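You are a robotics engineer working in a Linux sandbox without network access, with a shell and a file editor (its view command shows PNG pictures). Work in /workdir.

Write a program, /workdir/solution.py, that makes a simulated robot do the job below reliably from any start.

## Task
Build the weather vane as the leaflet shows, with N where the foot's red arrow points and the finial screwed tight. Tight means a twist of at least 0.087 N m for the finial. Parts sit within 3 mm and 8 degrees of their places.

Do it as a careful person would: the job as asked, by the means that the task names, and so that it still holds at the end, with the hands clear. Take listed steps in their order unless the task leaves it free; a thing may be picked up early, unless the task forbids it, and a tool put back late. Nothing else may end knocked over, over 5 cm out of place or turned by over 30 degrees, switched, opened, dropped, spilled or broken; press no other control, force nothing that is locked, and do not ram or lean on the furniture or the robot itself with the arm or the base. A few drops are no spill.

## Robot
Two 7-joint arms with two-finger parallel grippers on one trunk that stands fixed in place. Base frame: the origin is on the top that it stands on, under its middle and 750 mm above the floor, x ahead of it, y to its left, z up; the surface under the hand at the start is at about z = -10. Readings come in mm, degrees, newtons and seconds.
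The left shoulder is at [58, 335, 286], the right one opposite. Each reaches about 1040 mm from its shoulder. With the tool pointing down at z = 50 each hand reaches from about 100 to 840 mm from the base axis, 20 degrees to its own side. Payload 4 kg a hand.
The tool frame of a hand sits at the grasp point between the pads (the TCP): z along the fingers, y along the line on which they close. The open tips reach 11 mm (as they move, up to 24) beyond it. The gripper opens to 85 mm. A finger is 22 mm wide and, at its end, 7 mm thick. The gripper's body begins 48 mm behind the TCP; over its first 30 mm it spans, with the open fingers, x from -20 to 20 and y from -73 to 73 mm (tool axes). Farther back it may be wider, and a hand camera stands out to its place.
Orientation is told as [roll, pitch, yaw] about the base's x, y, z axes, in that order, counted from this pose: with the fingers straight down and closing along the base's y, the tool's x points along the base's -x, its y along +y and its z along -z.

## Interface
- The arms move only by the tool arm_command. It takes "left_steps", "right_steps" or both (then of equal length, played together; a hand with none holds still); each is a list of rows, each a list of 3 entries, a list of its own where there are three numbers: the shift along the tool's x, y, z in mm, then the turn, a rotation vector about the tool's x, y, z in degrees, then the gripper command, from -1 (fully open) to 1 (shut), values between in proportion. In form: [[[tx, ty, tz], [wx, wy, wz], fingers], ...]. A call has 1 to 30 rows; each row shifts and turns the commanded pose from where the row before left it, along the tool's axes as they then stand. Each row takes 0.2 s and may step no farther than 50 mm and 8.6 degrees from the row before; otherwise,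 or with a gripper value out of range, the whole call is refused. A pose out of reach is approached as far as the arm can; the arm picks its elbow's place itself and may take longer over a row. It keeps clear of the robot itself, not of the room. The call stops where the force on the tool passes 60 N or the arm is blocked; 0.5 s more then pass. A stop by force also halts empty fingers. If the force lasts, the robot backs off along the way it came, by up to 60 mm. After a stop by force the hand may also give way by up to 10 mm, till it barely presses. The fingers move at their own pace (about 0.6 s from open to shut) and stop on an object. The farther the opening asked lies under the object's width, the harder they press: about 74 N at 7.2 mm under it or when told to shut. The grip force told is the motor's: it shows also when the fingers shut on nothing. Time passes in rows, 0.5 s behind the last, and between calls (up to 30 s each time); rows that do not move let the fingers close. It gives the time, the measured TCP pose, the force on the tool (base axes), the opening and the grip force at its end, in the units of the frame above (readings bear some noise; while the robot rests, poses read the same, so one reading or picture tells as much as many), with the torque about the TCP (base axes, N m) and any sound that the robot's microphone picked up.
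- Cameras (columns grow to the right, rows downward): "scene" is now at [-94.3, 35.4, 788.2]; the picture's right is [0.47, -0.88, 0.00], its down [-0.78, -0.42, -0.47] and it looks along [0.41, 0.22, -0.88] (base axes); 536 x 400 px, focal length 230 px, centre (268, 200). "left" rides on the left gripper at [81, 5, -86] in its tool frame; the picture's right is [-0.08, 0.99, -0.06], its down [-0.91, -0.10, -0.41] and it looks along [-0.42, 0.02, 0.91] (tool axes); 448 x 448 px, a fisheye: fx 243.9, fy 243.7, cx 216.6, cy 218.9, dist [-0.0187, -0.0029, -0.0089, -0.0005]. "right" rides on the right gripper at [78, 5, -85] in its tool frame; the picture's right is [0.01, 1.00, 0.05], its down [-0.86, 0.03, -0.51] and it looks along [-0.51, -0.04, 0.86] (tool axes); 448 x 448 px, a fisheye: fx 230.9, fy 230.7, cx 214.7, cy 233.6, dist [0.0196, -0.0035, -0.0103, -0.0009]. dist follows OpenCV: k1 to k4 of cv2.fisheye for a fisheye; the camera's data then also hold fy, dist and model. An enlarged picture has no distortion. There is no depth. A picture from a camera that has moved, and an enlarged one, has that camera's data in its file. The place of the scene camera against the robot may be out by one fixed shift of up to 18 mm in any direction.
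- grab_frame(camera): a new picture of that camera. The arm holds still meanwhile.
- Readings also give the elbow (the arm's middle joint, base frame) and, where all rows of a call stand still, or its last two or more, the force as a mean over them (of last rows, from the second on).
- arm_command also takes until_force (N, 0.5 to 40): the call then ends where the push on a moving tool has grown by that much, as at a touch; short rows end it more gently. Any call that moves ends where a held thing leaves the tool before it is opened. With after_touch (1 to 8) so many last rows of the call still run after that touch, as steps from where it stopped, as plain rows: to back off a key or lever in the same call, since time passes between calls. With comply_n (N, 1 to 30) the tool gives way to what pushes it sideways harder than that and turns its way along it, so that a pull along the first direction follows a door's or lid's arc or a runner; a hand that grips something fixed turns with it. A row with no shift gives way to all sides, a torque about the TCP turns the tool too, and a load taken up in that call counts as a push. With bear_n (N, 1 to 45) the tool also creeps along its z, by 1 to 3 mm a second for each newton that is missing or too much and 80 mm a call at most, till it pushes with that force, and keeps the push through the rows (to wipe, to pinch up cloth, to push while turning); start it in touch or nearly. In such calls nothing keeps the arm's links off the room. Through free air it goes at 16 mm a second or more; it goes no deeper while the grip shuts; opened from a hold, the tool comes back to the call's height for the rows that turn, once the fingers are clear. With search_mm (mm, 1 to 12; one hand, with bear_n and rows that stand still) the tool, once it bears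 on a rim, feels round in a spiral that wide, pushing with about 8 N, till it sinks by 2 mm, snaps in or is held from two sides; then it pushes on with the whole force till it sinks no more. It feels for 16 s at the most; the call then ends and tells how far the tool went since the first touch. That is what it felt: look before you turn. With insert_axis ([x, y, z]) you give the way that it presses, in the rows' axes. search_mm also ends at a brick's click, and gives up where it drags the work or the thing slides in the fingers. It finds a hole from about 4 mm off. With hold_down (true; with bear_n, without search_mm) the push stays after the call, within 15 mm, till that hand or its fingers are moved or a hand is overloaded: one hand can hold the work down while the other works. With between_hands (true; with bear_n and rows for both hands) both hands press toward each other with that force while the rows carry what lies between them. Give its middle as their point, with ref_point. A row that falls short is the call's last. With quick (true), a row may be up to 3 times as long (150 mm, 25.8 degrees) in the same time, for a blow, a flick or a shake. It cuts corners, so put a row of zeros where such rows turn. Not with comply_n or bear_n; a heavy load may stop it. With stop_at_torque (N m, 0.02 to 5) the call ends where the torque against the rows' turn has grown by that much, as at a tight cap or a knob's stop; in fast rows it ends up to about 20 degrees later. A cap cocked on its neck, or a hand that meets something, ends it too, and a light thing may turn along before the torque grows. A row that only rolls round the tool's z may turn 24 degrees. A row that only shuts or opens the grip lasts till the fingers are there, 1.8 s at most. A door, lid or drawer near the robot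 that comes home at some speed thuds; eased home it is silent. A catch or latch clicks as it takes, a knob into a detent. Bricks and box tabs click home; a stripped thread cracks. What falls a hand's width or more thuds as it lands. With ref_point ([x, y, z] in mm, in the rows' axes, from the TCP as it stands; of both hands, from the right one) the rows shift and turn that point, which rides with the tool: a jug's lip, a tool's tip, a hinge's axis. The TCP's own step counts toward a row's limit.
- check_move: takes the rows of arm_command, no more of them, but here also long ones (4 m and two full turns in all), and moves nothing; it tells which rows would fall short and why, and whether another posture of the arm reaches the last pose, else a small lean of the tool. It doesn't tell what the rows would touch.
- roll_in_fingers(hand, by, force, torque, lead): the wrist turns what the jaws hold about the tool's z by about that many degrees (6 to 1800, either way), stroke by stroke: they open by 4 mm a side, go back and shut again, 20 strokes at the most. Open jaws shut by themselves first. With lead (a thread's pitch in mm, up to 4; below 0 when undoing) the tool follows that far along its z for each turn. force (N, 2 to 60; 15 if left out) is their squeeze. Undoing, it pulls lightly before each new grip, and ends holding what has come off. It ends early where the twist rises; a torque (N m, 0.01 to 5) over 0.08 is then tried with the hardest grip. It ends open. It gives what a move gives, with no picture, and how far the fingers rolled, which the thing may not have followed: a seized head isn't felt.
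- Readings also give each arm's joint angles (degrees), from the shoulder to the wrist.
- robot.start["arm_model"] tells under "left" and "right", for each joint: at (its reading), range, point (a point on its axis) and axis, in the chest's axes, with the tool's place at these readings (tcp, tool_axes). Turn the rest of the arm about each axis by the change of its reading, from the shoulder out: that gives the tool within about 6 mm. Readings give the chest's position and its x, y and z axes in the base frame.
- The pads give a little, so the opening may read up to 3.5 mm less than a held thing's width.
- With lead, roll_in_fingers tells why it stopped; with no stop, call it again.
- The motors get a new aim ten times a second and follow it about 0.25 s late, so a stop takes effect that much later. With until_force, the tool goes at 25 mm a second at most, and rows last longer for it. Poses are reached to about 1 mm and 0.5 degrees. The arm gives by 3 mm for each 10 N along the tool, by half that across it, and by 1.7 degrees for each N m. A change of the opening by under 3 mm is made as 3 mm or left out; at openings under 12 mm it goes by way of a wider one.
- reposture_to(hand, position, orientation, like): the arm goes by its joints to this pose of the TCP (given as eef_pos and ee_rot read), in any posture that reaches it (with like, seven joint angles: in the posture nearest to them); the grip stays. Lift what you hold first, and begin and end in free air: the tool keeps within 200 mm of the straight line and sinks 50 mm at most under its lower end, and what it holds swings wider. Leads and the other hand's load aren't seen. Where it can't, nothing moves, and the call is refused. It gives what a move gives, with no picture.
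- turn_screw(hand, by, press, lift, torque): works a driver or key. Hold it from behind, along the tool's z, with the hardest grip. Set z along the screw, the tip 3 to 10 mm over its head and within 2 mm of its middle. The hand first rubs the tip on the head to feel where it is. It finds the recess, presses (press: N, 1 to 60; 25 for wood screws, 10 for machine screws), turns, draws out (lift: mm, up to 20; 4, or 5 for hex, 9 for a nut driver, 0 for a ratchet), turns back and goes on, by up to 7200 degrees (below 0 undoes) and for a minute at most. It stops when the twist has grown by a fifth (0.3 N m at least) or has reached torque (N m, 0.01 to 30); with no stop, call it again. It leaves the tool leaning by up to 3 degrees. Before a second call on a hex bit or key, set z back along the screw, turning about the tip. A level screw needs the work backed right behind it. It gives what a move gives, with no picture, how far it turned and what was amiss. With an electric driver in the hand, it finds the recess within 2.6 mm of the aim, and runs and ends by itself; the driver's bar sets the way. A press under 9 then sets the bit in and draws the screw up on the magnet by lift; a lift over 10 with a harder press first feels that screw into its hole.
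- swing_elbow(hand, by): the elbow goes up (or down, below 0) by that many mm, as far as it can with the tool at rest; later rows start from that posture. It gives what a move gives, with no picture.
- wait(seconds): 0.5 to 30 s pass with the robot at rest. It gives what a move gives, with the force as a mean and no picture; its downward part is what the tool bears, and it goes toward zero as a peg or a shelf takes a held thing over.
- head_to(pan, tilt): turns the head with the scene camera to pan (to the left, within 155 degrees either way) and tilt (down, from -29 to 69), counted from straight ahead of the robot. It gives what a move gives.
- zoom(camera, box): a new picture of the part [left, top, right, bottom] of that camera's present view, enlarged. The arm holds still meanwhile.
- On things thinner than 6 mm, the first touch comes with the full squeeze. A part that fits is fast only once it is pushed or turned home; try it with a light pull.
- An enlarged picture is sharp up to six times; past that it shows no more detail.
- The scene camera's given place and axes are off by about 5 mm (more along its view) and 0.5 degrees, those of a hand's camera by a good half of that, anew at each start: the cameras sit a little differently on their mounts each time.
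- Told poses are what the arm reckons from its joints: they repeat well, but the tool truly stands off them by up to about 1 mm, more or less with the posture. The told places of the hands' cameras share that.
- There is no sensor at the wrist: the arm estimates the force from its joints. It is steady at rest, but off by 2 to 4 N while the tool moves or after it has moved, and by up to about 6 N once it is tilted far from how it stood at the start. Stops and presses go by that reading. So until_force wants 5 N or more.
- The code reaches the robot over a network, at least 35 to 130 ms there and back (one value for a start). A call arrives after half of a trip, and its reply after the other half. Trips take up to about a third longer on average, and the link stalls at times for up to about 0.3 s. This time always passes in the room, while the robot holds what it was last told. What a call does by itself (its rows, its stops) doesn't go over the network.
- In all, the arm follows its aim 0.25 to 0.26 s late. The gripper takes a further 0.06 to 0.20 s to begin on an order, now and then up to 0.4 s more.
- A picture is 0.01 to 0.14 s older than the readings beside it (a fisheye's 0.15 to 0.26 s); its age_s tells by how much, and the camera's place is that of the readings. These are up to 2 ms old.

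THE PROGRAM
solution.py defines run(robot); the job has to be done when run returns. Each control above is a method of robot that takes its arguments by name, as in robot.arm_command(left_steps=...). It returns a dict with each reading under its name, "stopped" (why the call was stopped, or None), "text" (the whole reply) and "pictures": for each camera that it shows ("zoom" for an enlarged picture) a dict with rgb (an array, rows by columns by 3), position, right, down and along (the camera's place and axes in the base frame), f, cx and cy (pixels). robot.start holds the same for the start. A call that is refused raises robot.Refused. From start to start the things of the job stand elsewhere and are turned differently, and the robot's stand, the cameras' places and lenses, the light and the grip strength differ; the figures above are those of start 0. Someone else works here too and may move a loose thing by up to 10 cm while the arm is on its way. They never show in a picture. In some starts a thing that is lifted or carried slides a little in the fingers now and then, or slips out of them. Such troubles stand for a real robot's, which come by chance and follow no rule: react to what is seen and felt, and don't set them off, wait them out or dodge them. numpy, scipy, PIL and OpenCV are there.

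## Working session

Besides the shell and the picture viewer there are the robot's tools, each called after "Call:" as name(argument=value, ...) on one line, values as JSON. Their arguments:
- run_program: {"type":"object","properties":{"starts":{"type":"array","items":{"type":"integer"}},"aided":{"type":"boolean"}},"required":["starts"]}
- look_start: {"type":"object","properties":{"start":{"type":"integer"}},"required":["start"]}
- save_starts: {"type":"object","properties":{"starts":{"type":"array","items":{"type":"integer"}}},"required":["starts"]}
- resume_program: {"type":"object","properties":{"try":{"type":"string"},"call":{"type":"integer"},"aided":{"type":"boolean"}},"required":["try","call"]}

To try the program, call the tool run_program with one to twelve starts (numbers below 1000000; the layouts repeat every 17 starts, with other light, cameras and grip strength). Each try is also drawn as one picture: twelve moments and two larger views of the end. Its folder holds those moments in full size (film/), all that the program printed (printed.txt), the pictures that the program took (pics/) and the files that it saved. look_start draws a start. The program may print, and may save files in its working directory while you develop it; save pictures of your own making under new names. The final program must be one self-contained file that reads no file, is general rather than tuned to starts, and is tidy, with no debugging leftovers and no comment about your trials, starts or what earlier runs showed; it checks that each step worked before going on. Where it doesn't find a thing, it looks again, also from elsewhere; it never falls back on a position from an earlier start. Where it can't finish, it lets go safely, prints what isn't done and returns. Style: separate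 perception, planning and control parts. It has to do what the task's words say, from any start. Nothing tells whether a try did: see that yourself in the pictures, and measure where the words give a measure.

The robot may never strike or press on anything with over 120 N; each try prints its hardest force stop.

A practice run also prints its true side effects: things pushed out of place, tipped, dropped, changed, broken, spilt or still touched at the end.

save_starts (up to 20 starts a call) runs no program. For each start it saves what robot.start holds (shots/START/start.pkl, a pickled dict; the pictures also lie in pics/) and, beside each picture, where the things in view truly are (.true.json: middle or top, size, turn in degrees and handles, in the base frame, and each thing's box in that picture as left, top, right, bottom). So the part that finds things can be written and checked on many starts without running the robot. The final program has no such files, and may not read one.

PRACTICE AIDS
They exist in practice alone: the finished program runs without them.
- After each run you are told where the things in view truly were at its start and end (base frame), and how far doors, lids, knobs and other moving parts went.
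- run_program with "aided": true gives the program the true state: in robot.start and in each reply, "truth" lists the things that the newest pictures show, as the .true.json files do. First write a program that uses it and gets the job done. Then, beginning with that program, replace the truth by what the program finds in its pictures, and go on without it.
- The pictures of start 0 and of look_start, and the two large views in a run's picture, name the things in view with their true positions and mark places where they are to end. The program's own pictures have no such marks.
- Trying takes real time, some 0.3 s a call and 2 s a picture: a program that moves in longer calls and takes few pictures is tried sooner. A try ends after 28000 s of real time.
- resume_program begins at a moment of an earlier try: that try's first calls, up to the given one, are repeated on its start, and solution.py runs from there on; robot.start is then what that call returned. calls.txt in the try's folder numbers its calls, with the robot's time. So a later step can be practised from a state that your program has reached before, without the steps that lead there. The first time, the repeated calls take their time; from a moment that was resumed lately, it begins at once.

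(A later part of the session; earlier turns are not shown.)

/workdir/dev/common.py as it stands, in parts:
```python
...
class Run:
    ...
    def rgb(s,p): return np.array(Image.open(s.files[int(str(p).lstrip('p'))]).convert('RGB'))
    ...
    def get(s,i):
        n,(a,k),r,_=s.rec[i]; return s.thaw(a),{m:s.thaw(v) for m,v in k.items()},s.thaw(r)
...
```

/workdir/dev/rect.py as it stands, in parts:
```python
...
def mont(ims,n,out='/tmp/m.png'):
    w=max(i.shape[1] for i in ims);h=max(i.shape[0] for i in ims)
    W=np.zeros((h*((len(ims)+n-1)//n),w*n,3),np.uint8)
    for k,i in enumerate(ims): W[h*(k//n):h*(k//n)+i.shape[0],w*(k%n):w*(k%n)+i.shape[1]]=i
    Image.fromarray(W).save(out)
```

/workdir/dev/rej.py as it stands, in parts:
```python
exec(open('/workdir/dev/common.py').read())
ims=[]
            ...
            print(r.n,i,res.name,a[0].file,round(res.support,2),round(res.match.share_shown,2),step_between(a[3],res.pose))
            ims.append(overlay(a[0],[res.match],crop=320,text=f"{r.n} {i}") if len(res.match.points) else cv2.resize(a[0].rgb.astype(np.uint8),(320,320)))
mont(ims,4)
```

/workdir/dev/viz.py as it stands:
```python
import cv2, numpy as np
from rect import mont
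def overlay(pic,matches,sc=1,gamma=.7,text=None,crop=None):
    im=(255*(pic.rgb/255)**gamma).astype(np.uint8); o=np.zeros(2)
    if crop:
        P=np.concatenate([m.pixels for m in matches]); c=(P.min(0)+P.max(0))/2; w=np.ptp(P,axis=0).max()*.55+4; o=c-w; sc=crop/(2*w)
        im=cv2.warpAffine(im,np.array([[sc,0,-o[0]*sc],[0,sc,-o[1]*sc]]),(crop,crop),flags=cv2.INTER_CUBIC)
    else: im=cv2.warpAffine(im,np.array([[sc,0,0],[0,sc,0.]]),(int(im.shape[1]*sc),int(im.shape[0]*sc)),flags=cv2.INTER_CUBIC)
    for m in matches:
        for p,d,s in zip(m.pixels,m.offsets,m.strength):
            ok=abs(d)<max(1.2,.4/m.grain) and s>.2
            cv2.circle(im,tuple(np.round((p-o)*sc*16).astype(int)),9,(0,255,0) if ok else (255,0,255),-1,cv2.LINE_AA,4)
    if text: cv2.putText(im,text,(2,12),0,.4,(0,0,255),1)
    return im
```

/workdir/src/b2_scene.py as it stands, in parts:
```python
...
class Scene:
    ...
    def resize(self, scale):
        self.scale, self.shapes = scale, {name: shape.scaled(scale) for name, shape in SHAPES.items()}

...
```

Call:
run_program(starts=[3,7,11,102,103,106,107,110,111,114,115,117])

```text
start 3: the program ran to its end; ended at 488 s after 354 calls; force stops 0; side effects: none; picture: runs/027_start3/film.png
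truly, at the start (base frame, mm): rain cone middle [743.0, 482.0, 4.0], turned -105.0 degrees; short sleeve middle [241.0, 139.0, 5.0], turned -160.0 degrees; compass cross middle [396.0, 430.0, 7.0], turned -15.0 degrees; copper ball middle [336.0, 688.0, 9.0], turned -167.0 degrees; long sleeve middle [-30.0, 75.0, 14.0], turned -99.0 degrees; bearing ring middle [295.0, 618.0, -1.0], turned -75.0 degrees; fish vane middle [151.0, 79.0, 17.0], turned -69.0 degrees; north letter middle [586.0, 607.0, 22.0], turned 151.0 degrees; east letter middle [52.0, -115.0, 22.0], turned -169.0 degrees; south letter middle [206.0, -103.0, 22.0], turned 123.0 degrees; west letter middle [347.0, 168.0, 22.0], turned -150.0 degrees; finial middle [66.0, 245.0, 4.0], turned 145.0 degrees; leaflet middle [624.0, 135.0, 130.0], turned -138.0 degrees
truly, at the end (base frame, mm): rain cone middle [323.0, 267.0, 12.0], turned -179.0 degrees; short sleeve middle [241.0, 139.0, 5.0], turned -160.0 degrees; compass cross middle [396.0, 430.0, 7.0], turned -15.0 degrees; copper ball middle [336.0, 688.0, 9.0], turned -167.0 degrees; long sleeve middle [-30.0, 75.0, 14.0], turned -99.0 degrees; bearing ring middle [295.0, 618.0, -1.0], turned -75.0 degrees; fish vane middle [151.0, 79.0, 17.0], turned -69.0 degrees; north letter middle [586.0, 607.0, 22.0], turned 151.0 degrees; east letter middle [52.0, -115.0, 22.0], turned -169.0 degrees; south letter middle [206.0, -103.0, 22.0], turned 123.0 degrees; west letter middle [347.0, 168.0, 22.0], turned -150.0 degrees; finial middle [66.0, 245.0, 4.0], turned 145.0 degrees
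Not mounted: rain cone, short sleeve, compass cross, S, N, W, E, copper ball, long sleeve, bearing ring, fish vane, finial (the rain cone could not be mounted: it is out of sight or out of reach).
setbacks 8 [352 t481 r517] SETBACK

start 7: the program ran to its end; ended at 729 s after 383 calls; force stops 0; side effects: none; picture: runs/027_start7/film.png
truly, at the start (base frame, mm): rain cone middle [326.0, 318.0, 5.0], turned 27.0 degrees; short sleeve middle [-17.0, 646.0, 6.0], turned 17.0 degrees; compass cross middle [240.0, 491.0, 8.0], turned 170.0 degrees; copper ball middle [23.0, 466.0, 10.0], turned 62.0 degrees; long sleeve middle [202.0, 367.0, 15.0], turned 114.0 degrees; bearing ring middle [187.0, 709.0, -1.0], turned 6.0 degrees; fish vane middle [430.0, 9.0, 18.0], turned 170.0 degrees; north letter middle [248.0, 45.0, 23.0], turned -161.0 degrees; east letter middle [65.0, -139.0, 23.0], turned 152.0 degrees; south letter middle [277.0, -279.0, 23.0], turned -122.0 degrees; west letter middle [292.0, 170.0, 23.0], turned 53.0 degrees; finial middle [222.0, 178.0, 5.0], turned 174.0 degrees
truly, at the end (base frame, mm): rain cone middle [203.0, 286.0, 13.0], turned 78.0 degrees; short sleeve middle [203.0, 287.0, 34.0], turned -71.0 degrees; compass cross middle [204.0, 287.0, 59.0], turned -178.0 degrees; copper ball middle [23.0, 466.0, 10.0], turned 62.0 degrees; long sleeve middle [422.0, -132.0, 15.0], turned 113.0 degrees; bearing ring middle [187.0, 709.0, -1.0], turned 6.0 degrees; fish vane middle [430.0, 9.0, 18.0], turned 170.0 degrees; north letter middle [248.0, 45.0, 23.0], turned -161.0 degrees; east letter middle [65.0, -139.0, 23.0], turned 152.0 degrees; south letter middle [464.0, -275.0, 23.0], turned -135.0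 degrees; west letter middle [292.0, 170.0, 23.0], turned 53.0 degrees; finial middle [222.0, 178.0, 5.0], turned 174.0 degrees
Not mounted: S, N, W, E, copper ball, long sleeve, bearing ring, fish vane, finial (the S could not be mounted: the right arm has not got on its way).
setbacks 54 [378 t714 r673]  arm_ r

start 11: the program ran to its end; ended at 1161 s after 507 calls; force stops 0; side effects: none; picture: runs/027_start11/film.png
truly, at the start (base frame, mm): rain cone middle [208.0, 502.0, 9.0], turned 131.0 degrees; short sleeve middle [159.0, 178.0, 10.0], turned -58.0 degrees; compass cross middle [404.0, 201.0, 12.0], turned 101.0 degrees; copper ball middle [232.0, 222.0, 14.0], turned -174.0 degrees; long sleeve middle [137.0, 38.0, 19.0], turned -88.0 degrees; bearing ring middle [269.0, 362.0, 3.0], turned 114.0 degrees; fish vane middle [377.0, -198.0, 22.0], turned -161.0 degrees; north letter middle [303.0, 78.0, 28.0], turned 176.0 degrees; east letter middle [146.0, -163.0, 28.0], turned -27.0 degrees; south letter middle [382.0, -322.0, 28.0], turned -136.0 degrees; west letter middle [410.0, -37.0, 28.0], turned 75.0 degrees; finial middle [162.0, -447.0, 9.0], turned -90.0 degrees
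truly, at the end (base frame, mm): rain cone middle [294.0, -39.0, 17.0], turned 143.0 degrees; short sleeve middle [294.0, -38.0, 39.0], turned -90.0 degrees; compass cross middle [294.0, -37.0, 65.0], turned 88.0 degrees; copper ball middle [294.0, -38.0, 95.0], turned -177.0 degrees; bearing ring middle [294.0, -37.0, 158.0], turned 142.0 degrees; fish vane middle [294.0, -36.0, 188.0], turned -93.0 degrees; north letter middle [385.0, -41.0, 91.0], turned -2.0 degrees; east letter middle [291.0, -128.0, 91.0], turned -92.0 degrees; south letter middle [204.0, -34.0, 91.0], turned -2.0 degrees; west letter middle [298.0, 53.0, 91.0], turned -92.0 degrees; finial middle [294.0, -38.0, 216.0], turned -169.0 degrees
The weather vane is built and its finial is tight.
setbacks 1 [505 t1156 r1119] find_o

start 102: the program ran to its end; ended at 1133 s after 475 calls; force stops 0; side effects: none; picture: runs/027_start102/film.png
truly, at the start (base frame, mm): rain cone middle [311.0, 738.0, 1.0], turned -103.0 degrees; short sleeve middle [475.0, 684.0, 2.0], turned 147.0 degrees; compass cross middle [285.0, 452.0, 4.0], turned -41.0 degrees; copper ball middle [314.0, 150.0, 6.0], turned -40.0 degrees; long sleeve middle [469.0, 471.0, 11.0], turned -106.0 degrees; bearing ring middle [291.0, 671.0, -5.0], turned 109.0 degrees; fish vane middle [287.0, 13.0, 14.0], turned -39.0 degrees; north letter middle [455.0, 158.0, 20.0], turned 102.0 degrees; east letter middle [461.0, 308.0, 20.0], turned 112.0 degrees; south letter middle [255.0, -66.0, 20.0], turned -80.0 degrees; west letter middle [90.0, 68.0, 20.0], turned 168.0 degrees; finial middle [128.0, -35.0, 1.0], turned 121.0 degrees; leaflet middle [621.0, 167.0, 120.0], turned -105.0 degrees
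truly, at the end (base frame, mm): rain cone middle [306.0, 282.0, 9.0], turned -158.0 degrees; compass cross middle [305.0, 282.0, 56.0], turned -100.0 degrees; copper ball middle [305.0, 281.0, 85.0], turned -50.0 degrees; long sleeve middle [306.0, 282.0, 122.0], turned -116.0 degrees; bearing ring middle [305.0, 282.0, 148.0], turned 114.0 degrees; fish vane middle [306.0, 283.0, 177.0], turned -101.0 degrees; north letter middle [393.0, 266.0, 82.0], turned -10.0 degrees; east letter middle [290.0, 195.0, 82.0], turned -100.0 degrees; south letter middle [218.0, 298.0, 82.0], turned -10.0 degrees; west letter middle [322.0, 370.0, 82.0], turned -100.0 degrees; finial middle [305.0, 282.0, 205.0], turned -33.0 degrees
The weather vane is built and its finial is tight.
setbacks 1 [473 t1128 r985] find_on

start 103: the program ran to its end; ended at 1260 s after 585 calls; force stops 0; side effects: none; picture: runs/027_start103/film.png
truly, at the start (base frame, mm): rain cone middle [234.0, 320.0, 6.0], turned 47.0 degrees; short sleeve middle [495.0, 223.0, 7.0], turned -38.0 degrees; compass cross middle [576.0, 352.0, 9.0], turned -114.0 degrees; copper ball middle [670.0, 672.0, 11.0], turned 164.0 degrees; long sleeve middle [450.0, 135.0, 16.0], turned -127.0 degrees; bearing ring middle [543.0, 611.0, 0.0], turned 10.0 degrees; fish vane middle [325.0, 85.0, 19.0], turned 158.0 degrees; north letter middle [225.0, 186.0, 25.0], turned 74.0 degrees; east letter middle [331.0, 358.0, 25.0], turned 50.0 degrees; south letter middle [145.0, 281.0, 25.0], turned -146.0 degrees; west letter middle [84.0, -178.0, 25.0], turned -148.0 degrees; finial middle [101.0, 179.0, 6.0], turned -131.0 degrees; leaflet middle [597.0, -18.0, 128.0], turned -139.0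 degrees
truly, at the end (base frame, mm): rain cone middle [378.0, 229.0, 14.0], turned 30.0 degrees; short sleeve middle [378.0, 231.0, 36.0], turned -40.0 degrees; compass cross middle [378.0, 231.0, 62.0], turned -46.0 degrees; copper ball middle [378.0, 230.0, 91.0], turned 74.0 degrees; long sleeve middle [378.0, 230.0, 128.0], turned -114.0 degrees; bearing ring middle [378.0, 230.0, 155.0], turned -48.0 degrees; fish vane middle [378.0, 231.0, 185.0], turned -137.0 degrees; north letter middle [441.0, 166.0, 88.0], turned -46.0 degrees; east letter middle [312.0, 168.0, 88.0], turned -137.0 degrees; south letter middle [315.0, 296.0, 88.0], turned -46.0 degrees; west letter middle [443.0, 293.0, 88.0], turned -136.0 degrees; finial middle [377.0, 230.0, 213.0], turned -155.0 degrees
The weather vane is built and its finial is tight.
setbacks 11 [582 t1254 r1211] find_o

start 106: the program ran to its end; ended at 1087 s after 455 calls; force stops 0; side effects: none; picture: runs/027_start106/film.png
truly, at the start (base frame, mm): rain cone middle [140.0, -184.0, 5.0], turned -114.0 degrees; short sleeve middle [222.0, -36.0, 6.0], turned 76.0 degrees; compass cross middle [520.0, 261.0, 8.0], turned 132.0 degrees; copper ball middle [242.0, 379.0, 10.0], turned -131.0 degrees; long sleeve middle [471.0, -106.0, 16.0], turned 4.0 degrees; bearing ring middle [41.0, 234.0, 0.0], turned -5.0 degrees; fish vane middle [420.0, -352.0, 19.0], turned 135.0 degrees; north letter middle [341.0, -471.0, 24.0], turned -3.0 degrees; east letter middle [380.0, -524.0, 24.0], turned -49.0 degrees; south letter middle [241.0, -258.0, 24.0], turned 115.0 degrees; west letter middle [280.0, -382.0, 24.0], turned 94.0 degrees; finial middle [308.0, -563.0, 6.0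], turned 56.0 degrees; leaflet middle [638.0, -243.0, 122.0], turned -92.0 degrees
truly, at the end (base frame, mm): rain cone middle [326.0, -154.0, 14.0], turned -93.0 degrees; short sleeve middle [326.0, -153.0, 36.0], turned 110.0 degrees; compass cross middle [326.0, -153.0, 61.0], turned 96.0 degrees; copper ball middle [327.0, -154.0, 91.0], turned -108.0 degrees; long sleeve middle [327.0, -153.0, 129.0], turned 9.0 degrees; bearing ring middle [327.0, -154.0, 155.0], turned 2.0 degrees; fish vane middle [326.0, -153.0, 185.0], turned -84.0 degrees; north letter middle [415.0, -143.0, 88.0], turned 7.0 degrees; east letter middle [335.0, -243.0, 88.0], turned -84.0 degrees; south letter middle [236.0, -162.0, 88.0], turned 6.0 degrees; west letter middle [316.0, -63.0, 88.0], turned 96.0 degrees; finial middle [326.0, -153.0, 213.0], turned 109.0 degrees
The weather vane is built and its finial is tight.
setbacks 1 [453 t1080 r1011] find_o

start 107: the program ran to its end; ended at 1151 s after 512 calls; force stops 0; side effects: none; picture: runs/027_start107/film.png
truly, at the start (base frame, mm): rain cone middle [421.0, -93.0, 1.0], turned 51.0 degrees; short sleeve middle [216.0, 366.0, 2.0], turned -63.0 degrees; compass cross middle [285.0, 94.0, 4.0], turned 28.0 degrees; copper ball middle [91.0, -40.0, 6.0], turned 134.0 degrees; long sleeve middle [312.0, 284.0, 12.0], turned -77.0 degrees; bearing ring middle [92.0, 242.0, -4.0], turned -60.0 degrees; fish vane middle [501.0, -460.0, 15.0], turned 33.0 degrees; north letter middle [187.0, -358.0, 20.0], turned 144.0 degrees; east letter middle [282.0, -352.0, 20.0], turned -130.0 degrees; south letter middle [362.0, -630.0, 20.0], turned 9.0 degrees; west letter middle [422.0, -258.0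, 20.0], turned 133.0 degrees; finial middle [227.0, -463.0, 2.0], turned -135.0 degrees; leaflet middle [630.0, 7.0, 124.0], turned -74.0 degrees
truly, at the end (base frame, mm): rain cone middle [305.0, -167.0, 9.0], turned 50.0 degrees; short sleeve middle [305.0, -167.0, 32.0], turned 117.0 degrees; compass cross middle [305.0, -167.0, 57.0], turned -166.0 degrees; copper ball middle [306.0, -167.0, 87.0], turned 178.0 degrees; long sleeve middle [306.0, -168.0, 125.0], turned -2.0 degrees; bearing ring middle [306.0, -167.0, 151.0], turned -31.0 degrees; fish vane middle [306.0, -166.0, 181.0], turned -76.0 degrees; north letter middle [393.0, -146.0, 84.0], turned 14.0 degrees; east letter middle [326.0, -256.0, 84.0], turned -77.0 degrees; south letter middle [217.0, -188.0, 84.0], turned 14.0 degrees; west letter middle [284.0, -79.0, 84.0], turned 104.0 degrees; finial middle [306.0, -168.0, 210.0], turned -123.0 degrees
The weather vane is built and its finial is tight.
setbacks 3 [510 t1145 r1084] find_o

start 110: the program ran to its end; ended at 1297 s after 584 calls; force stops 0; side effects: none; picture: runs/027_start110/film.png
truly, at the start (base frame, mm): rain cone middle [20.0, 672.0, 2.0], turned -152.0 degrees; short sleeve middle [267.0, 641.0, 3.0], turned -19.0 degrees; compass cross middle [375.0, 463.0, 5.0], turned -14.0 degrees; copper ball middle [370.0, 733.0, 7.0], turned -163.0 degrees; long sleeve middle [213.0, 619.0, 12.0], turned -132.0 degrees; bearing ring middle [233.0, 526.0, -4.0], turned 2.0 degrees; fish vane middle [265.0, -207.0, 15.0], turned 117.0 degrees; north letter middle [97.0, 248.0, 21.0], turned 111.0 degrees; east letter middle [85.0, -14.0, 21.0], turned 34.0 degrees; south letter middle [419.0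, 41.0, 21.0], turned -88.0 degrees; west letter middle [42.0, 165.0, 21.0], turned 40.0 degrees; finial middle [333.0, 101.0, 2.0], turned 131.0 degrees; leaflet middle [603.0, 205.0, 132.0], turned -94.0 degrees
truly, at the end (base frame, mm): rain cone middle [267.0, 266.0, 10.0], turned 115.0 degrees; short sleeve middle [267.0, 266.0, 32.0], turned -65.0 degrees; compass cross middle [266.0, 266.0, 58.0], turned -91.0 degrees; copper ball middle [267.0, 266.0, 87.0], turned 152.0 degrees; long sleeve middle [267.0, 266.0, 124.0], turned 168.0 degrees; bearing ring middle [267.0, 266.0, 151.0], turned 2.0 degrees; fish vane middle [266.0, 267.0, 181.0], turned -90.0 degrees; north letter middle [356.0, 264.0, 84.0], turned -1.0 degrees; east letter middle [264.0, 176.0, 84.0], turned -93.0 degrees; south letter middle [176.0, 268.0, 84.0], turned -1.0 degrees; west letter middle [267.0, 356.0, 84.0], turned 88.0 degrees; finial middle [266.0, 266.0, 209.0], turned 50.0 degrees
The weather vane is built and its finial is tight.
setbacks 7 [582 t1292 r1286] find_o

start 111: the program ran to its end; ended at 1231 s after 725 calls; force stops 0; side effects: wv ball on the floor; picture: runs/027_start111/film.png
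truly, at the start (base frame, mm): rain cone middle [410.0, 513.0, 3.0], turned -172.0 degrees; short sleeve middle [-9.0, 240.0, 4.0], turned 147.0 degrees; compass cross middle [336.0, 218.0, 6.0], turned -19.0 degrees; copper ball middle [220.0, 605.0, 8.0], turned -46.0 degrees; long sleeve middle [106.0, 448.0, 13.0], turned -150.0 degrees; bearing ring middle [487.0, 357.0, -2.0], turned 161.0 degrees; fish vane middle [160.0, -16.0, 16.0], turned -142.0 degrees; north letter middle [-153.0, 90.0, 21.0], turned 7.0 degrees; east letter middle [20.0, -168.0, 21.0], turned 2.0 degrees; south letter middle [128.0, -141.0, 21.0], turned 113.0 degrees; west letter middle [310.0, 32.0, 21.0], turned 148.0 degrees; finial middle [-117.0, -161.0, 4.0], turned -111.0 degrees; leaflet middle [531.0, -4.0, 122.0], turned -112.0 degrees
truly, at the end (base frame, mm): rain cone middle [195.0, 136.0, 11.0], turned -66.0 degrees; compass cross middle [195.0, 136.0, 55.0], turned 60.0 degrees; bearing ring middle [487.0, 357.0, -2.0], turned 161.0 degrees; fish vane middle [160.0, -16.0, 16.0], turned -142.0 degrees; north letter middle [267.0, 94.0, 79.0], turned -30.0 degrees; east letter middle [153.0, 64.0, 79.0], turned -120.0 degrees; south letter middle [123.0, 178.0, 79.0], turned -30.0 degrees; west letter middle [238.0, 208.0, 79.0], turned -120.0 degrees; finial middle [-117.0, -161.0, 4.0], turned -111.0 degrees
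Not mounted: copper ball, long sleeve, bearing ring, fish vane, finial (the copper ball could not be mounted: it is out of sight or out of reach).
setbacks 14 [723 t1224 r1177] SETBAC

start 114: the program ran to its end; ended at 1333 s after 578 calls; force stops 0; side effects: none; picture: runs/027_start114/film.png
truly, at the start (base frame, mm): rain cone middle [225.0, 427.0, 1.0], turned 46.0 degrees; short sleeve middle [355.0, 402.0, 2.0], turned 170.0 degrees; compass cross middle [356.0, 220.0, 4.0], turned -107.0 degrees; copper ball middle [496.0, 418.0, 6.0], turned 165.0 degrees; long sleeve middle [125.0, 230.0, 11.0], turned 92.0 degrees; bearing ring middle [283.0, 424.0, -4.0], turned 20.0 degrees; fish vane middle [174.0, -202.0, 15.0], turned 7.0 degrees; north letter middle [108.0, -79.0, 20.0], turned -69.0 degrees; east letter middle [226.0, -309.0, 20.0], turned -9.0 degrees; south letter middle [374.0, -157.0, 20.0], turned 52.0 degrees; west letter middle [239.0, -440.0, 20.0], turned 17.0 degrees; finial middle [-15.0, -377.0, 1.0], turned 5.0 degrees; leaflet middle [524.0, -196.0, 114.0], turned -98.0 degrees
truly, at the end (base frame, mm): rain cone middle [279.0, -22.0, 9.0], turned -12.0 degrees; short sleeve middle [278.0, -23.0, 31.0], turned 172.0 degrees; compass cross middle [278.0, -22.0, 57.0], turned -102.0 degrees; copper ball middle [278.0, -23.0, 87.0], turned 138.0 degrees; long sleeve middle [279.0, -23.0, 124.0], turned 110.0 degrees; bearing ring middle [279.0, -23.0, 150.0], turned 52.0 degrees; fish vane middle [279.0, -21.0, 180.0], turned -102.0 degrees; north letter middle [366.0, -41.0, 83.0], turned -12.0 degrees; east letter middle [259.0, -110.0, 83.0], turned -102.0 degrees; south letter middle [190.0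, -3.0, 83.0], turned -12.0 degrees; west letter middle [297.0, 66.0, 83.0], turned 78.0 degrees; finial middle [278.0, -22.0, 208.0], turned 27.0 degrees
The weather vane is built and its finial is tight.
setbacks 12 [576 t1328 r1275] find_o

start 115: the program ran to its end; ended at 1144 s after 507 calls; force stops 1, the hardest at 80 N; side effects: none; picture: runs/027_start115/film.png
truly, at the start (base frame, mm): rain cone middle [122.0, 169.0, 5.0], turned 66.0 degrees; short sleeve middle [118.0, 466.0, 6.0], turned 74.0 degrees; compass cross middle [421.0, 429.0, 8.0], turned -126.0 degrees; copper ball middle [287.0, 640.0, 10.0], turned 155.0 degrees; long sleeve middle [207.0, 653.0, 16.0], turned -95.0 degrees; bearing ring middle [446.0, 570.0, 0.0], turned 36.0 degrees; fish vane middle [5.0, -157.0, 19.0], turned 143.0 degrees; north letter middle [142.0, 46.0, 24.0], turned 56.0 degrees; east letter middle [336.0, 85.0, 24.0], turned -16.0 degrees; south letter middle [278.0, 58.0, 24.0], turned -38.0 degrees; west letter middle [226.0, -122.0, 24.0], turned 90.0 degrees; finial middle [423.0, 3.0, 6.0], turned -124.0 degrees; leaflet middle [619.0, 182.0, 133.0], turned -100.0 degrees
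truly, at the end (base frame, mm): rain cone middle [290.0, 185.0, 13.0], turned -77.0 degrees; short sleeve middle [291.0, 185.0, 35.0], turned -55.0 degrees; compass cross middle [291.0, 185.0, 60.0], turned -99.0 degrees; copper ball middle [291.0, 185.0, 89.0], turned 53.0 degrees; long sleeve middle [290.0, 184.0, 125.0], turned 165.0 degrees; bearing ring middle [290.0, 185.0, 151.0], turned -3.0 degrees; fish vane middle [291.0, 186.0, 180.0], turned -99.0 degrees; north letter middle [378.0, 170.0, 86.0], turned -9.0 degrees; east letter middle [276.0, 98.0, 86.0], turned -99.0 degrees; south letter middle [204.0, 199.0, 86.0], turned -9.0 degrees; west letter middle [305.0, 272.0, 86.0], turned 81.0 degrees; finial middle [290.0, 185.0, 209.0], turned 9.0 degrees
The weather vane is built and its finial is tight.
setbacks 21 [505 t1138 r1110] find_o

start 117: the program ran to its end; ended at 1463 s after 640 calls; force stops 0; side effects: none; picture: runs/027_start117/film.png
truly, at the start (base frame, mm): rain cone middle [594.0, 470.0, 10.0], turned 140.0 degrees; short sleeve middle [475.0, 533.0, 11.0], turned -91.0 degrees; compass cross middle [325.0, 426.0, 13.0], turned 89.0 degrees; copper ball middle [194.0, 171.0, 15.0], turned -28.0 degrees; long sleeve middle [388.0, 145.0, 20.0], turned -106.0 degrees; bearing ring middle [386.0, 675.0, 5.0], turned -179.0 degrees; fish vane middle [106.0, -144.0, 24.0], turned 174.0 degrees; north letter middle [541.0, 643.0, 29.0], turned -59.0 degrees; east letter middle [87.0, 152.0, 29.0], turned 45.0 degrees; south letter middle [327.0, 56.0, 29.0], turned 115.0 degrees; finial middle [244.0, -8.0, 11.0], turned 53.0 degrees; leaflet middle [535.0, 56.0, 132.0], turned -133.0 degrees
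truly, at the end (base frame, mm): rain cone middle [291.0, 203.0, 18.0], turned 126.0 degrees; short sleeve middle [292.0, 204.0, 40.0], turned -89.0 degrees; compass cross middle [292.0, 203.0, 65.0], turned 46.0 degrees; copper ball middle [292.0, 204.0, 94.0], turned -27.0 degrees; long sleeve middle [292.0, 203.0, 131.0], turned -105.0 degrees; bearing ring middle [292.0, 204.0, 157.0], turned 122.0 degrees; fish vane middle [293.0, 205.0, 186.0], turned -134.0 degrees; north letter middle [355.0, 142.0, 91.0], turned -45.0 degrees; east letter middle [231.0, 140.0, 91.0], turned -134.0 degrees; south letter middle [229.0, 266.0, 91.0], turned -45.0 degrees; west letter middle [354.0, 267.0, 91.0], turned -134.0 degrees; finial middle [292.0, 204.0, 213.0], turned 7.0 degrees
The weather vane is built and its finial is tight.
setbacks 6 [638 t1457 r1423] find_o
```

```bash
cd /workdir && cat > dev/sb <<'E'
#!/bin/bash
for d in /workdir/runs/$1*; do echo "== $(basename $d) $(grep -c 'found no way' $d/log.txt)"; grep -h "SETBACK\|STOP" $d/log.txt | grep -v "found no way" | sed -E 's/ t[0-9]+ r[0-9]+\]/]/; s/SETBACK //; s/stopped .(left|right) hand.: //; s/\] \[[^]]*\] the/] the/; s/; the commanded.*//' | awk '{k=$0; sub(/^[^ ]* /,"",k); if(k!=p)print; p=k}' | head -${2:-8} | cut -c1-170; done
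E
chmod +x dev/sb; dev/sb 027
```

```text
== 027_start102 2
== 027_start103 18
[420] STOP reposture_to [377. 230. 252.] at [376.9, 230.4, 251.9] the held thing left the tool
[420] the left arm has not got on its way
[524] the finial is not where it was
== 027_start106 2
== 027_start107 4
[356] STOP reposture_to [410. 101. 161.] at [355.5, 253.9, 120.2] the held thing left the tool
[356] the left arm has not got on its way
== 027_start11 0
[230] the part has left the hand
== 027_start110 8
[273] the part has left the hand
[501] the finial is not where it was
[539] the part has left the hand
== 027_start111 6
[154] the right arm has no clear way
[156] the right arm has not got on its way
[160] the right arm has no clear way
[368] STOP reposture_to [190. 127. 234.] at [307.9, 222.7, 199.3] the held thing left the tool
[368] the left arm has not got on its way
[413] it doesn't go home
[574] it is out of sight or out of reach
[723] the copper ball could not be mounted: it is out of sight or out of reach
== 027_start114 18
[303] the part has left the hand
[517] the finial is not where it was
== 027_start115 12
[131] STOP reposture_to [579. 174. 447.] at [671.7, -189.6, 748.2] the force on the tool passed its limit at 80 N (the readings are from after the stop)
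[131] the right arm has not got on its way
[133] STOP reposture_to [574. 198. 451.] at [673.7, -196.1, 733.8] the arm was blocked (hand on something outside)
[133] the right arm has not got on its way
[136] STOP reposture_to [672. -11. 634.] at [675.6, -198.9, 705.4] the arm was blocked
[136] the right arm has not got on its way
[139] STOP reposture_to [670. -11. 615.] at [674.8, -200.5, 696.5] the arm was blocked (hand on something outside)
[139] the right arm has not got on its way
== 027_start117 4
[126] the left arm has not got on its way
[191] the right arm has not got on its way
[286] the S is not where it was
[567] the finial is not where it was
== 027_start3 4
[146] the rain cone is not where it was
[231] it is out of sight or out of reach
[352] the rain cone could not be mounted: it is out of sight or out of reach
== 027_start7 56
[136] the part has left the hand
[345] the right arm has not got on its way
[367] the S could not be mounted: the right arm has not got on its way
```

```bash
cd /workdir && W=170 dev/lg 027_start3 | grep -vE "identify|no way th" | head -32; echo; W=250 dev/lg 027_start7 'plan_step.* S ' | grep -vE "identify|refit" | sed -n '14,30p'; echo; W=170 dev/lg 027_start111 'plan_step.*ball' | grep -vE "no way th" | head -60; grep STOP runs/027_start115/log.txt | cut -c1-170
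```

```text
[132] plan_step#89 ===== rain cone l1.7 t54 w51.7 at [745. 481. -6.] > l1.9 t54 w51.7 at [323. 265. 2.] True
[133]  l 1 [250.0 328.5 827.0] F [0.3 0.1 0.2] gap 68.40 0.10  
[143]  l 1 [738.4 487.9 96.6] F [-0.1 -3.7 1.6] gap 68.40 0.10  
[144] refit#90 p60 rain cone d [-0.4 -0.7 0. 0. 0. 0. ] sup 0.91 sh 1.00
[145]  l 11 u10 [737.2 486.6 44.5] F [-0.5 -2.5 -0.2] gap 68.40 0.10  
[146] refit#91 p61 rain cone d [0.5 0. 0. 0. 0. 0. ] sup 0.43 sh 1.00
[146] SETBACK the rain cone is not where it was
[147]  l 11 u20 [737.1 487.1 96.3] F [-0.5 -2.2 -0.5] gap 68.40 0.10  
[151] plan_step#94 ===== rain cone l1.6 t54 w51.7 at [742. 481. -6.] > l1.5 t54 w51.7 at [323. 265. 2.] True
[152]  l 1 [623.9 546.5 317.3] F [-0.4 -0.7 -0.8] gap 68.40 0.00  
[154]  l 1 [735.5 487.8 96.7] F [-0.5 -1.7 1.1] gap 68.40 0.10  
[155] refit#95 p64 rain cone d [ 2.4 -0.8 0. 0. 0. 0. ] sup 0.94 sh 1.00
[156]  l 11 u10 [737.6 487.1 44.9] F [-2.2 -2.4 4.1] gap 68.40 0.00  
[157] refit#96 p65 rain cone d [0. 0.2 0. 0. 0. 0. ] sup 0.90 sh 1.00
[158]  l 6 u10 [737.3 487.3 16.5] F [-1.4 -1.9 2.7] gap 68.40 0.00  
[159]  l 1 [737.4 487.6 17.4] F [-1.9 -2.1 4.1] gap 48.40 19.60  
[160]  l 17 u20 [736.8 487.9 97.0] F [-2.1 -3.5 -0.1] gap 48.40 19.30  
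[161] measure_hold#97 p66 rain cone dw [ 1.6 -0.2 0. ] rt [0. 0. 0.] sup 0.98 sh 0.92
[161] plan_step#98 ===== rain cone held > l1.3 t54 w51.7 at [323. 265. 2.] True
[163]  l 1 [328.2 274.6 234.9] F [-3.4 -2.4 0.6] gap 48.40 19.00  
[164] measure_hold#99 p67 rain cone dw [ 0.5 0.5 -0. ] rt [ 0. -0. 0.] sup 0.97 sh 0.93
[164] refit#100 p67 foot d [ 0.2 -0.2 0. 0. 0. 0. ] sup 0.93 sh 0.30
[165]  l 1 [327.0 274.9 234.7] F [-2.8 -2.0 0.8] gap 48.40 19.50  
[166]  l 30 u10 [327.4 274.8 116.3] F [-2.7 -0.3 1.5] gap 52.00 44.80  
[167]  l 25 u10 [327.6 274.9 24.5] F [-1.2 -1.3 3.7] gap 52.00 44.80 TOUCH 
[167] left -0.05 rise 185.08 xy [0. 0.2]
[168]  l 1 [327.9 275.5 24.3] F [-1.1 -1.2 3.2] gap 64.00 0.10  
[169]  l 30 u20 [328.4 275.5 172.5] F [-2.7 -1.1 0.9] gap 64.00 0.10  
[170]  l 13 u20 [327.9 275.6 237.0] F [-4.3 -1.4 -0.4] gap 64.00 0.00  
[176] find_on_carrier#101 p68 rain cone off [ 0.1 -0. 8.7 0. 0.1 0. ] sup 0.50 sh 0.81
[179] find_on_carrier#102 p69 rain cone off [-0.1 -0. 97. -0.1 -0.1 0. ] sup 0.55 sh 0.88
[182] find_on_carrier#103 p70 rain cone off [ 0. 0. 181.9 -0.1 -0.1 -0. ] sup 0.52 sh 0.81

[323]  l 16 u20 [283.7 -114.2 128.5] F [-1.0 -0.6 -1.5] gap 20.50 0.10  
[323] plan_step#132 ===== S r5.7 t-27 w32.7 at [ 283. -114. -5.] > r7.1 t-27 w32.7 at [117. 283. 56.] True
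[324]  r 1 [249.6 -328.9 827.3] F [0.9 1.8 0.8] gap 49.20 0.00  
[331]  r 1 [272.7 -103.2 103.2] F [-0.5 1.2 -1.2] gap 49.20 0.10  
[333]  r 11 u10 [272.6 -103.2 51.6] F [0.5 -0.3 1.4] gap 49.20 0.10  
[335]  r 6 u10 [273.1 -103.4 23.7] F [-0.1 -0.3 1.2] gap 49.20 0.10  
[336]  r 1 [273.2 -103.4 23.6] F [-0.2 -0.3 1.3] gap 32.70 38.30  
[337]  r 16 u20 [272.5 -103.8 104.7] F [0.0 -1.1 -2.3] gap 32.70 38.90  
[338] measure_hold#135 p94 S dw [-0.4 1.1 -0. ] rt [ 0. -0. -0.] sup 0.97 sh 0.97
[338] plan_step#136 ===== S held > r6.2 t-27 w32.7 at [117. 283. 56.] True
[339] SETBACK reposture_to was refused: it found no way there; nothing moved
[339] REFUSED reposture_to was refused: it found no way there; nothing moved
[342] SETBACK reposture_to was refused: it found no way there; nothing moved
[342] REFUSED reposture_to was refused: it found no way there; nothing moved
[344] SETBACK reposture_to was refused: it found no way there; nothing moved
[344] REFUSED reposture_to was refused: it found no way there; nothing moved
[345] SETBACK reposture_to was refused: it found no way there; nothing moved

[355] plan_step#160 ===== copper ball l2.3 t27 w34.9 at [219. 604. -6.] > l1.5 t27 w34.9 at [194. 136. 68.] True
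[356]  l 1 [239.4 40.0 195.8] F [1.6 -3.5 -0.6] gap 50.70 0.10  
[359]  l 1 [228.2 601.7 101.0] F [3.1 -1.7 -0.7] gap 50.70 0.00  
[360] refit#161 p103 copper ball d [ 0.6 -0.1 0. 0. 0. 0. ] sup 0.97 sh 1.00
[361]  l 11 u10 [228.8 601.7 49.0] F [1.3 -2.1 0.1] gap 50.70 0.00  
[362] refit#162 p104 copper ball d [-0.1 0.4 0. 0. 0. 0. ] sup 0.96 sh 1.00
[363]  l 6 u10 [228.8 601.9 20.4] F [2.3 -1.9 0.7] gap 50.70 0.00  
[364]  l 1 [228.8 601.8 20.7] F [2.5 -2.1 1.5] gap 35.10 72.30  
[365]  l 16 u20 [229.3 602.3 102.1] F [1.8 -1.9 -4.5] gap 35.10 71.80  
[366] measure_hold#163 p105 copper ball dw [-0.2 -0.5 -0. ] rt [-0. 0. -0.] sup 0.95 sh 0.94
[366] plan_step#164 ===== copper ball held > l2.5 t27 w34.9 at [194. 136. 68.] True
[368] STOP reposture_to [190. 127. 234.] at [307.9 222.7 199.3] [43.4 16.8 -2.2 116.3 21.2 68.4 -147.7] the held thing left the tool
[368] SETBACK the left arm has not got on its way
[372] identify#166 p107 [287.1 64. -5.8] copper ball [292.9 74.8 11.5] yaw -147.31 lean 89.96 sup 0.61 sh 0.73
[373] identify#168 p108 [122.1 310. -5.8] long sleeve [113.7 312.4 2.8] yaw -19.29 lean 90.00 sup 0.56 sh 1.00
[374] identify#170 p109 [33.6 31. -5.8] None
[375] identify#172 p110 [ 96.6 -12.5 -5.8] None
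[376] identify#174 p111 [116.1 439. -5.8] long sleeve [105.9 446.8 -5.8] yaw 0.00 lean 0.00 sup 0.88 sh 1.00
[379] identify#176 p112 [268.7 59.9 -5.8] copper ball [278.3 67.4 -5.8] yaw 0.00 lean 0.00 sup 0.81 sh 1.00
[379] plan_step#177 ===== copper ball r3.5 t27 w34.9 at [278. 67. -6.]/ > r0.9 t27 w34.9 at [194. 136. 68.] True
[380]  r 1 [250.2 -328.6 827.5] F [1.3 0.5 -2.3] gap 51.10 0.10  
[392]  r 1 [313.3 47.2 94.9] F [1.9 1.9 -0.4] gap 51.10 0.00  
[393] refit#178 p113 copper ball d [1.8 1.1 0. 0. 0. 0. ] sup 0.73 sh 0.99
[394]  r 11 u10 [297.1 58.8 46.7] F [-0.2 2.4 0.2] gap 51.10 0.10  
[395] refit#179 p114 copper ball d [ 0.4 -0.2 0. 0. 0. 0. ] sup 0.79 sh 0.91
[396]  r 6 u10 [288.1 64.1 20.7] F [1.7 3.1 -0.8] gap 51.10 0.10  
[397]  r 1 [288.2 64.2 20.9] F [1.8 3.0 -0.4] gap 34.40 70.00  
[398]  r 16 u20 [314.8 48.8 95.8] F [0.3 1.4 -2.8] gap 34.40 69.90  
[399] measure_hold#180 p115 copper ball dw [ 0.7 -0.9 -0. ] rt [-0. 0. -0.] sup 0.74 sh 0.88
[399] plan_step#181 ===== copper ball held > r0.7 t27 w34.9 at [194. 136. 68.] True
[402]  r 1 [202.3 131.4 234.2] F [0.3 1.5 -2.5] gap 34.40 69.60  
[403] measure_hold#182 p116 copper ball dw [0. 0.2 0. ] rt [0. 0. 0.] sup 0.82 sh 0.87
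[403] refit#183 p116 foot d [0. 0. 0. 0. 0. 0.] sup 0.92 sh 0.11
[404]  r 1 [202.3 131.4 234.3] F [0.4 1.5 -2.5] gap 34.40 69.60  
[405]  r 30 u10 [202.6 131.8 211.9] F [1.4 2.5 -0.8] gap 34.40 69.90 TOUCH 
[405] left 117.22 rise 114.59 xy [0.6 0.6]
[406]  r 8 {'bear_n': 15 'search_mm': 4} [202.0 136.1 211.2] F [0.2 4.0 7.0] gap 34.40 70.00  
[407] measure_hold#184 p117 copper ball dw [ 0.2 -0.2 -0. ] rt [ 0. -0. 0.] sup 0.86 sh 0.87
[407] left 116.52
[408]  r 30 u10 [201.8 136.3 211.1] F [1.3 2.7 -0.3] gap 34.40 69.30 TOUCH 
[408] left 116.43 rise 114.59 xy [0. 5.2]
[409]  r 8 {'bear_n': 15 'search_mm': 4} [195.2 135.1 210.6] F [-0.9 4.0 11.6] gap 34.40 69.60  
[410] measure_hold#185 p118 copper ball dw [-0.3 -0.1 -0. ] rt [ 0. -0. 0.] sup 0.84 sh 0.88
[410] left 115.93
[411]  r 30 u10 [193.2 135.9 209.6] F [0.0 2.4 -0.3] gap 34.40 69.50 TOUCH 
[411] left 114.96 rise 114.59 xy [-9. 4.8]
[412]  r 8 {'bear_n': 15 'search_mm': 4} [186.4 144.8 137.3] F [0.2 1.6 0.0] gap 34.40 69.90 it sank and bears again or is held from two sides 
[413] measure_hold#186 p119 copper ball dw [0.4 0. 0. ] rt [-0. 0. 0.] sup 0.79 sh 0.87
[413] left 42.73
[413] SETBACK it doesn't go home
[414]  r 20 u20 [186.3 145.9 235.0] F [1.0 2.2 -2.0] gap 34.40 67.50  
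[414] plan_step#187 ===== copper ball held > r0.6 t27 w34.9 at [194. 136. 68.] True
[416]  r 1 [201.8 131.4 234.1] F [0.2 2.4 -1.2] gap 34.40 68.00  
[417] measure_hold#188 p120 copper ball dw [ 0.3 -0.1 -0. ] rt [-0. -0. -0.] sup 0.79 sh 0.86
[417] refit#189 p120 foot d [-0. -0.1 0. 0. 0. 0. ] sup 0.92 sh 0.12
[418]  r 1 [201.8 131.5 234.1] F [0.2 2.3 -1.1] gap 34.40 68.30  
[419]  r 30 u10 [201.8 132.4 211.0] F [1.0 2.2 0.1] gap 34.00 68.30 TOUCH 
[419] left 116.31 rise 114.59 xy [0.2 0.8]
[420]  r 8 {'bear_n': 15 'search_mm': 4} [201.2 131.0 211.0] F [3.0 3.7 8.1] gap 34.00 68.60  
[421] measure_hold#190 p121 copper ball dw [ 0.2 0.3 -12. ] rt [ 0. -0. 0.] sup 0.79 sh 0.91
[131 t215 r244] STOP reposture_to [579. 174. 447.] at [671.7, -189.6, 748.2] [27.5, 3.5, 1.7, 77.2, 69.6, 29.3, -28.2] stopped (right hand): the force on the tool passed 
[133 t220 r250] STOP reposture_to [574. 198. 451.] at [673.7, -196.1, 733.8] [29.0, 3.9, 2.6, 79.7, 76.8, 31.1, -32.6] stopped (right hand): the arm was blocked (hand on 
[136 t224 r257] STOP reposture_to [672. -11. 634.] at [675.6, -198.9, 705.4] [28.7, 4.1, 2.1, 83.0, 79.9, 31.9, -33.0] stopped (right hand): the arm was blocked; the comm
[139 t229 r262] STOP reposture_to [670. -11. 615.] at [674.8, -200.5, 696.5] [29.2, 4.7, 1.3, 84.2, 83.5, 34.7, -34.0] stopped (right hand): the arm was blocked (hand on 
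[141 t233 r267] STOP reposture_to [552. 199. 414.] at [677.9, -202.1, 682.4] [29.4, 5.5, 1.0, 85.6, 86.4, 36.4, -36.6] stopped (right hand): the arm was blocked (hand on 
[143 t237 r273] STOP reposture_to [546. 197. 411.] at [678.9, -202.8, 685.2] [29.6, 6.1, 0.6, 86.0, 90.6, 38.1, -38.8] stopped (right hand): the arm was blocked (hand on 
[145 t242 r278] STOP reposture_to [536. 197. 437.] at [680.0, -203.4, 684.3] [29.9, 6.9, 0.2, 87.4, 96.4, 40.3, -43.9] stopped (right hand): the arm was blocked (hand on 
[148 t247 r284] STOP reposture_to [669. 28. 567.] at [679.8, -202.9, 683.5] [29.8, 7.5, -0.7, 88.4, 100.2, 42.6, -47.5] stopped (right hand): the arm was blocked (hand on
[151 t252 r289] STOP reposture_to [662. 28. 592.] at [679.2, -203.4, 685.6] [29.3, 7.7, -1.6, 88.5, 101.4, 43.5, -49.0] stopped (right hand): the arm was blocked (hand on
[154 t256 r294] STOP reposture_to [663. 30. 589.] at [677.4, -202.3, 686.8] [28.4, 8.0, -3.4, 89.1, 103.9, 45.5, -52.1] stopped (right hand): the arm was blocked (hand on
[156 t261 r300] STOP reposture_to [525. 192. 463.] at [678.0, -201.4, 685.8] [27.7, 8.5, -4.4, 89.8, 106.2, 46.6, -55.0] stopped (right hand): the arm was blocked (hand o
[158 t266 r306] STOP reposture_to [526. 190. 458.] at [677.7, -200.2, 685.4] [26.6, 8.6, -5.5, 91.2, 109.8, 47.1, -59.8] stopped (right hand): the arm was blocked (hand o
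[160 t271 r312] STOP reposture_to [527. 187. 449.] at [678.4, -200.5, 685.0] [26.5, 9.3, -6.0, 91.6, 111.7, 48.9, -62.1] stopped (right hand): the arm was blocked (hand o
[162 t276 r318] STOP reposture_to [529. 184. 442.] at [676.5, -199.7, 684.3] [26.8, 9.2, -6.0, 92.0, 112.1, 49.5, -63.4] stopped (right hand): the arm was blocked (hand o
```

View /workdir/runs/027_start115/film.png

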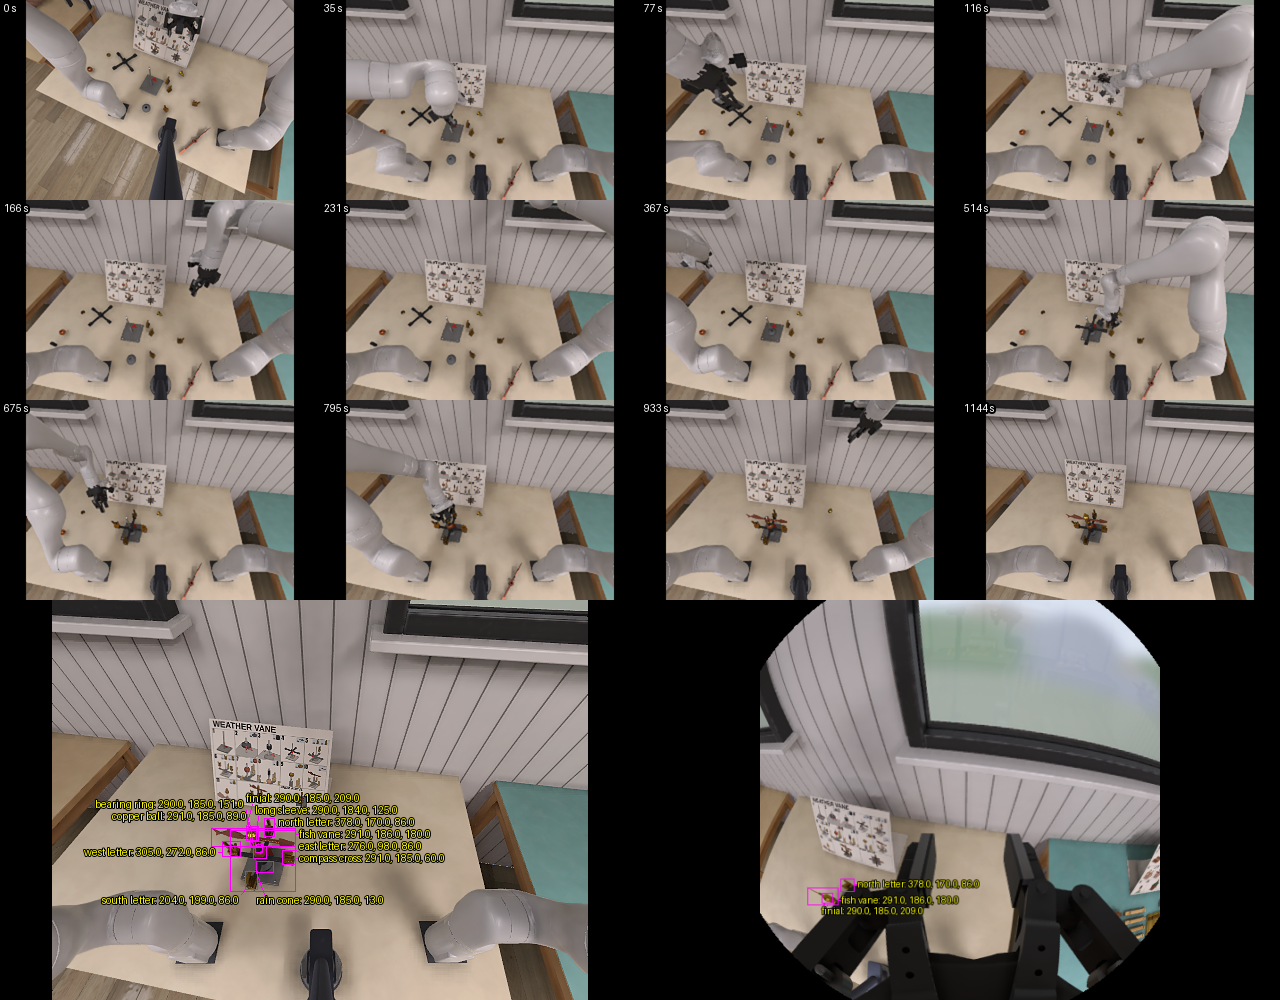

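```bash
cd /workdir && cat > dev/show.py <<'E'
exec(open('/workdir/dev/common.py').read())
ims=[]; size=int(os.environ.get('S',320))
for arg in sys.argv[1:]:
    d,ids=arg.split(':'); r=Run(glob.glob('/workdir/runs/'+d.replace('_','_start'))[0])
    for i in ids.split(','):
        if i[0]=='p': im=r.rgb(i); ims.append(cv2.resize(im,(size,size),interpolation=cv2.INTER_AREA)); continue
        a,k,res=r.get(int(i))
        ims.append(cv2.resize(overlay(a[0],[res.match] if res else [],text=f"{r.n} {i}",sc=size/448),(size,size)))
mont(ims,1300//size)
E
python3 dev/show.py 027_3:91,101,102,103 027_111:166,176,178,179,180,182,190,192; W=170 dev/lg 027_start111 'measure_hold#190' | grep -vE "no way th|identify" | head -24
```

```text
[421] measure_hold#190 p121 copper ball dw [ 0.2 0.3 -12. ] rt [ 0. -0. 0.] sup 0.79 sh 0.91
[421] left 104.31
[422]  r 28 u10 [200.0 130.8 210.7] F [-1.0 2.7 0.5] gap 34.00 68.30 TOUCH 
[422] left 104.00 rise 114.59 xy [-1.3 -0.3]
[423]  r 8 {'bear_n': 15 'search_mm': 4} [194.7 131.7 209.8] F [-0.3 1.5 6.2] gap 34.00 68.40  
[424] measure_hold#191 p122 copper ball dw [-0. 0.2 -0. ] rt [ 0. -0. 0.] sup 0.76 sh 0.91
[424] left 103.10
[425]  r 28 u10 [193.3 133.4 209.0] F [0.2 1.5 1.6] gap 34.00 68.60 TOUCH 
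[425] left 102.35 rise 114.59 xy [-8.2 2.6]
[426]  r 8 {'bear_n': 15 'search_mm': 4} [181.4 131.1 129.7] F [1.7 1.4 -0.6] gap 34.00 68.40  
[427] measure_hold#192 p123 copper ball dw [ 0.1 -0.1 -3. ] rt [0. 0. 0.] sup 0.79 sh 0.91
[427] left 20.33
[427] SETBACK it doesn't go home
[428]  r 21 u20 [182.3 131.9 234.6] F [0.7 1.2 -1.4] gap 34.00 67.60  
[428] plan_step#193 ===== copper ball held > r0.7 t27 w34.9 at [194. 136. 68.] True
[430]  r 1 [202.2 132.6 249.7] F [0.6 2.1 -2.1] gap 34.00 68.50  
[431] measure_hold#194 p124 copper ball dw [0.1 0.1 0. ] rt [0. 0. 0.] sup 0.74 sh 0.92
[431] refit#195 p124 foot d [-0.1 -0.1 0. 0. 0. 0. ] sup 0.93 sh 0.14
[432]  r 1 [202.2 132.7 249.6] F [0.6 2.0 -2.0] gap 34.00 68.40  
[433]  r 30 u10 [201.5 133.0 210.7] F [1.2 2.8 0.5] gap 34.00 68.40 TOUCH 
[433] left 101.01 rise 114.59 xy [-0.4 0.3]
[434]  r 8 {'bear_n': 15 'search_mm': 4} [213.1 131.1 208.7] F [4.0 1.6 11.5] gap 34.00 68.40  
[435] measure_hold#196 p125 copper ball dw [-0.1 -0.2 -0. ] rt [ 0. -0. 0.] sup 0.77 sh 0.93
[435] left 99.02
```

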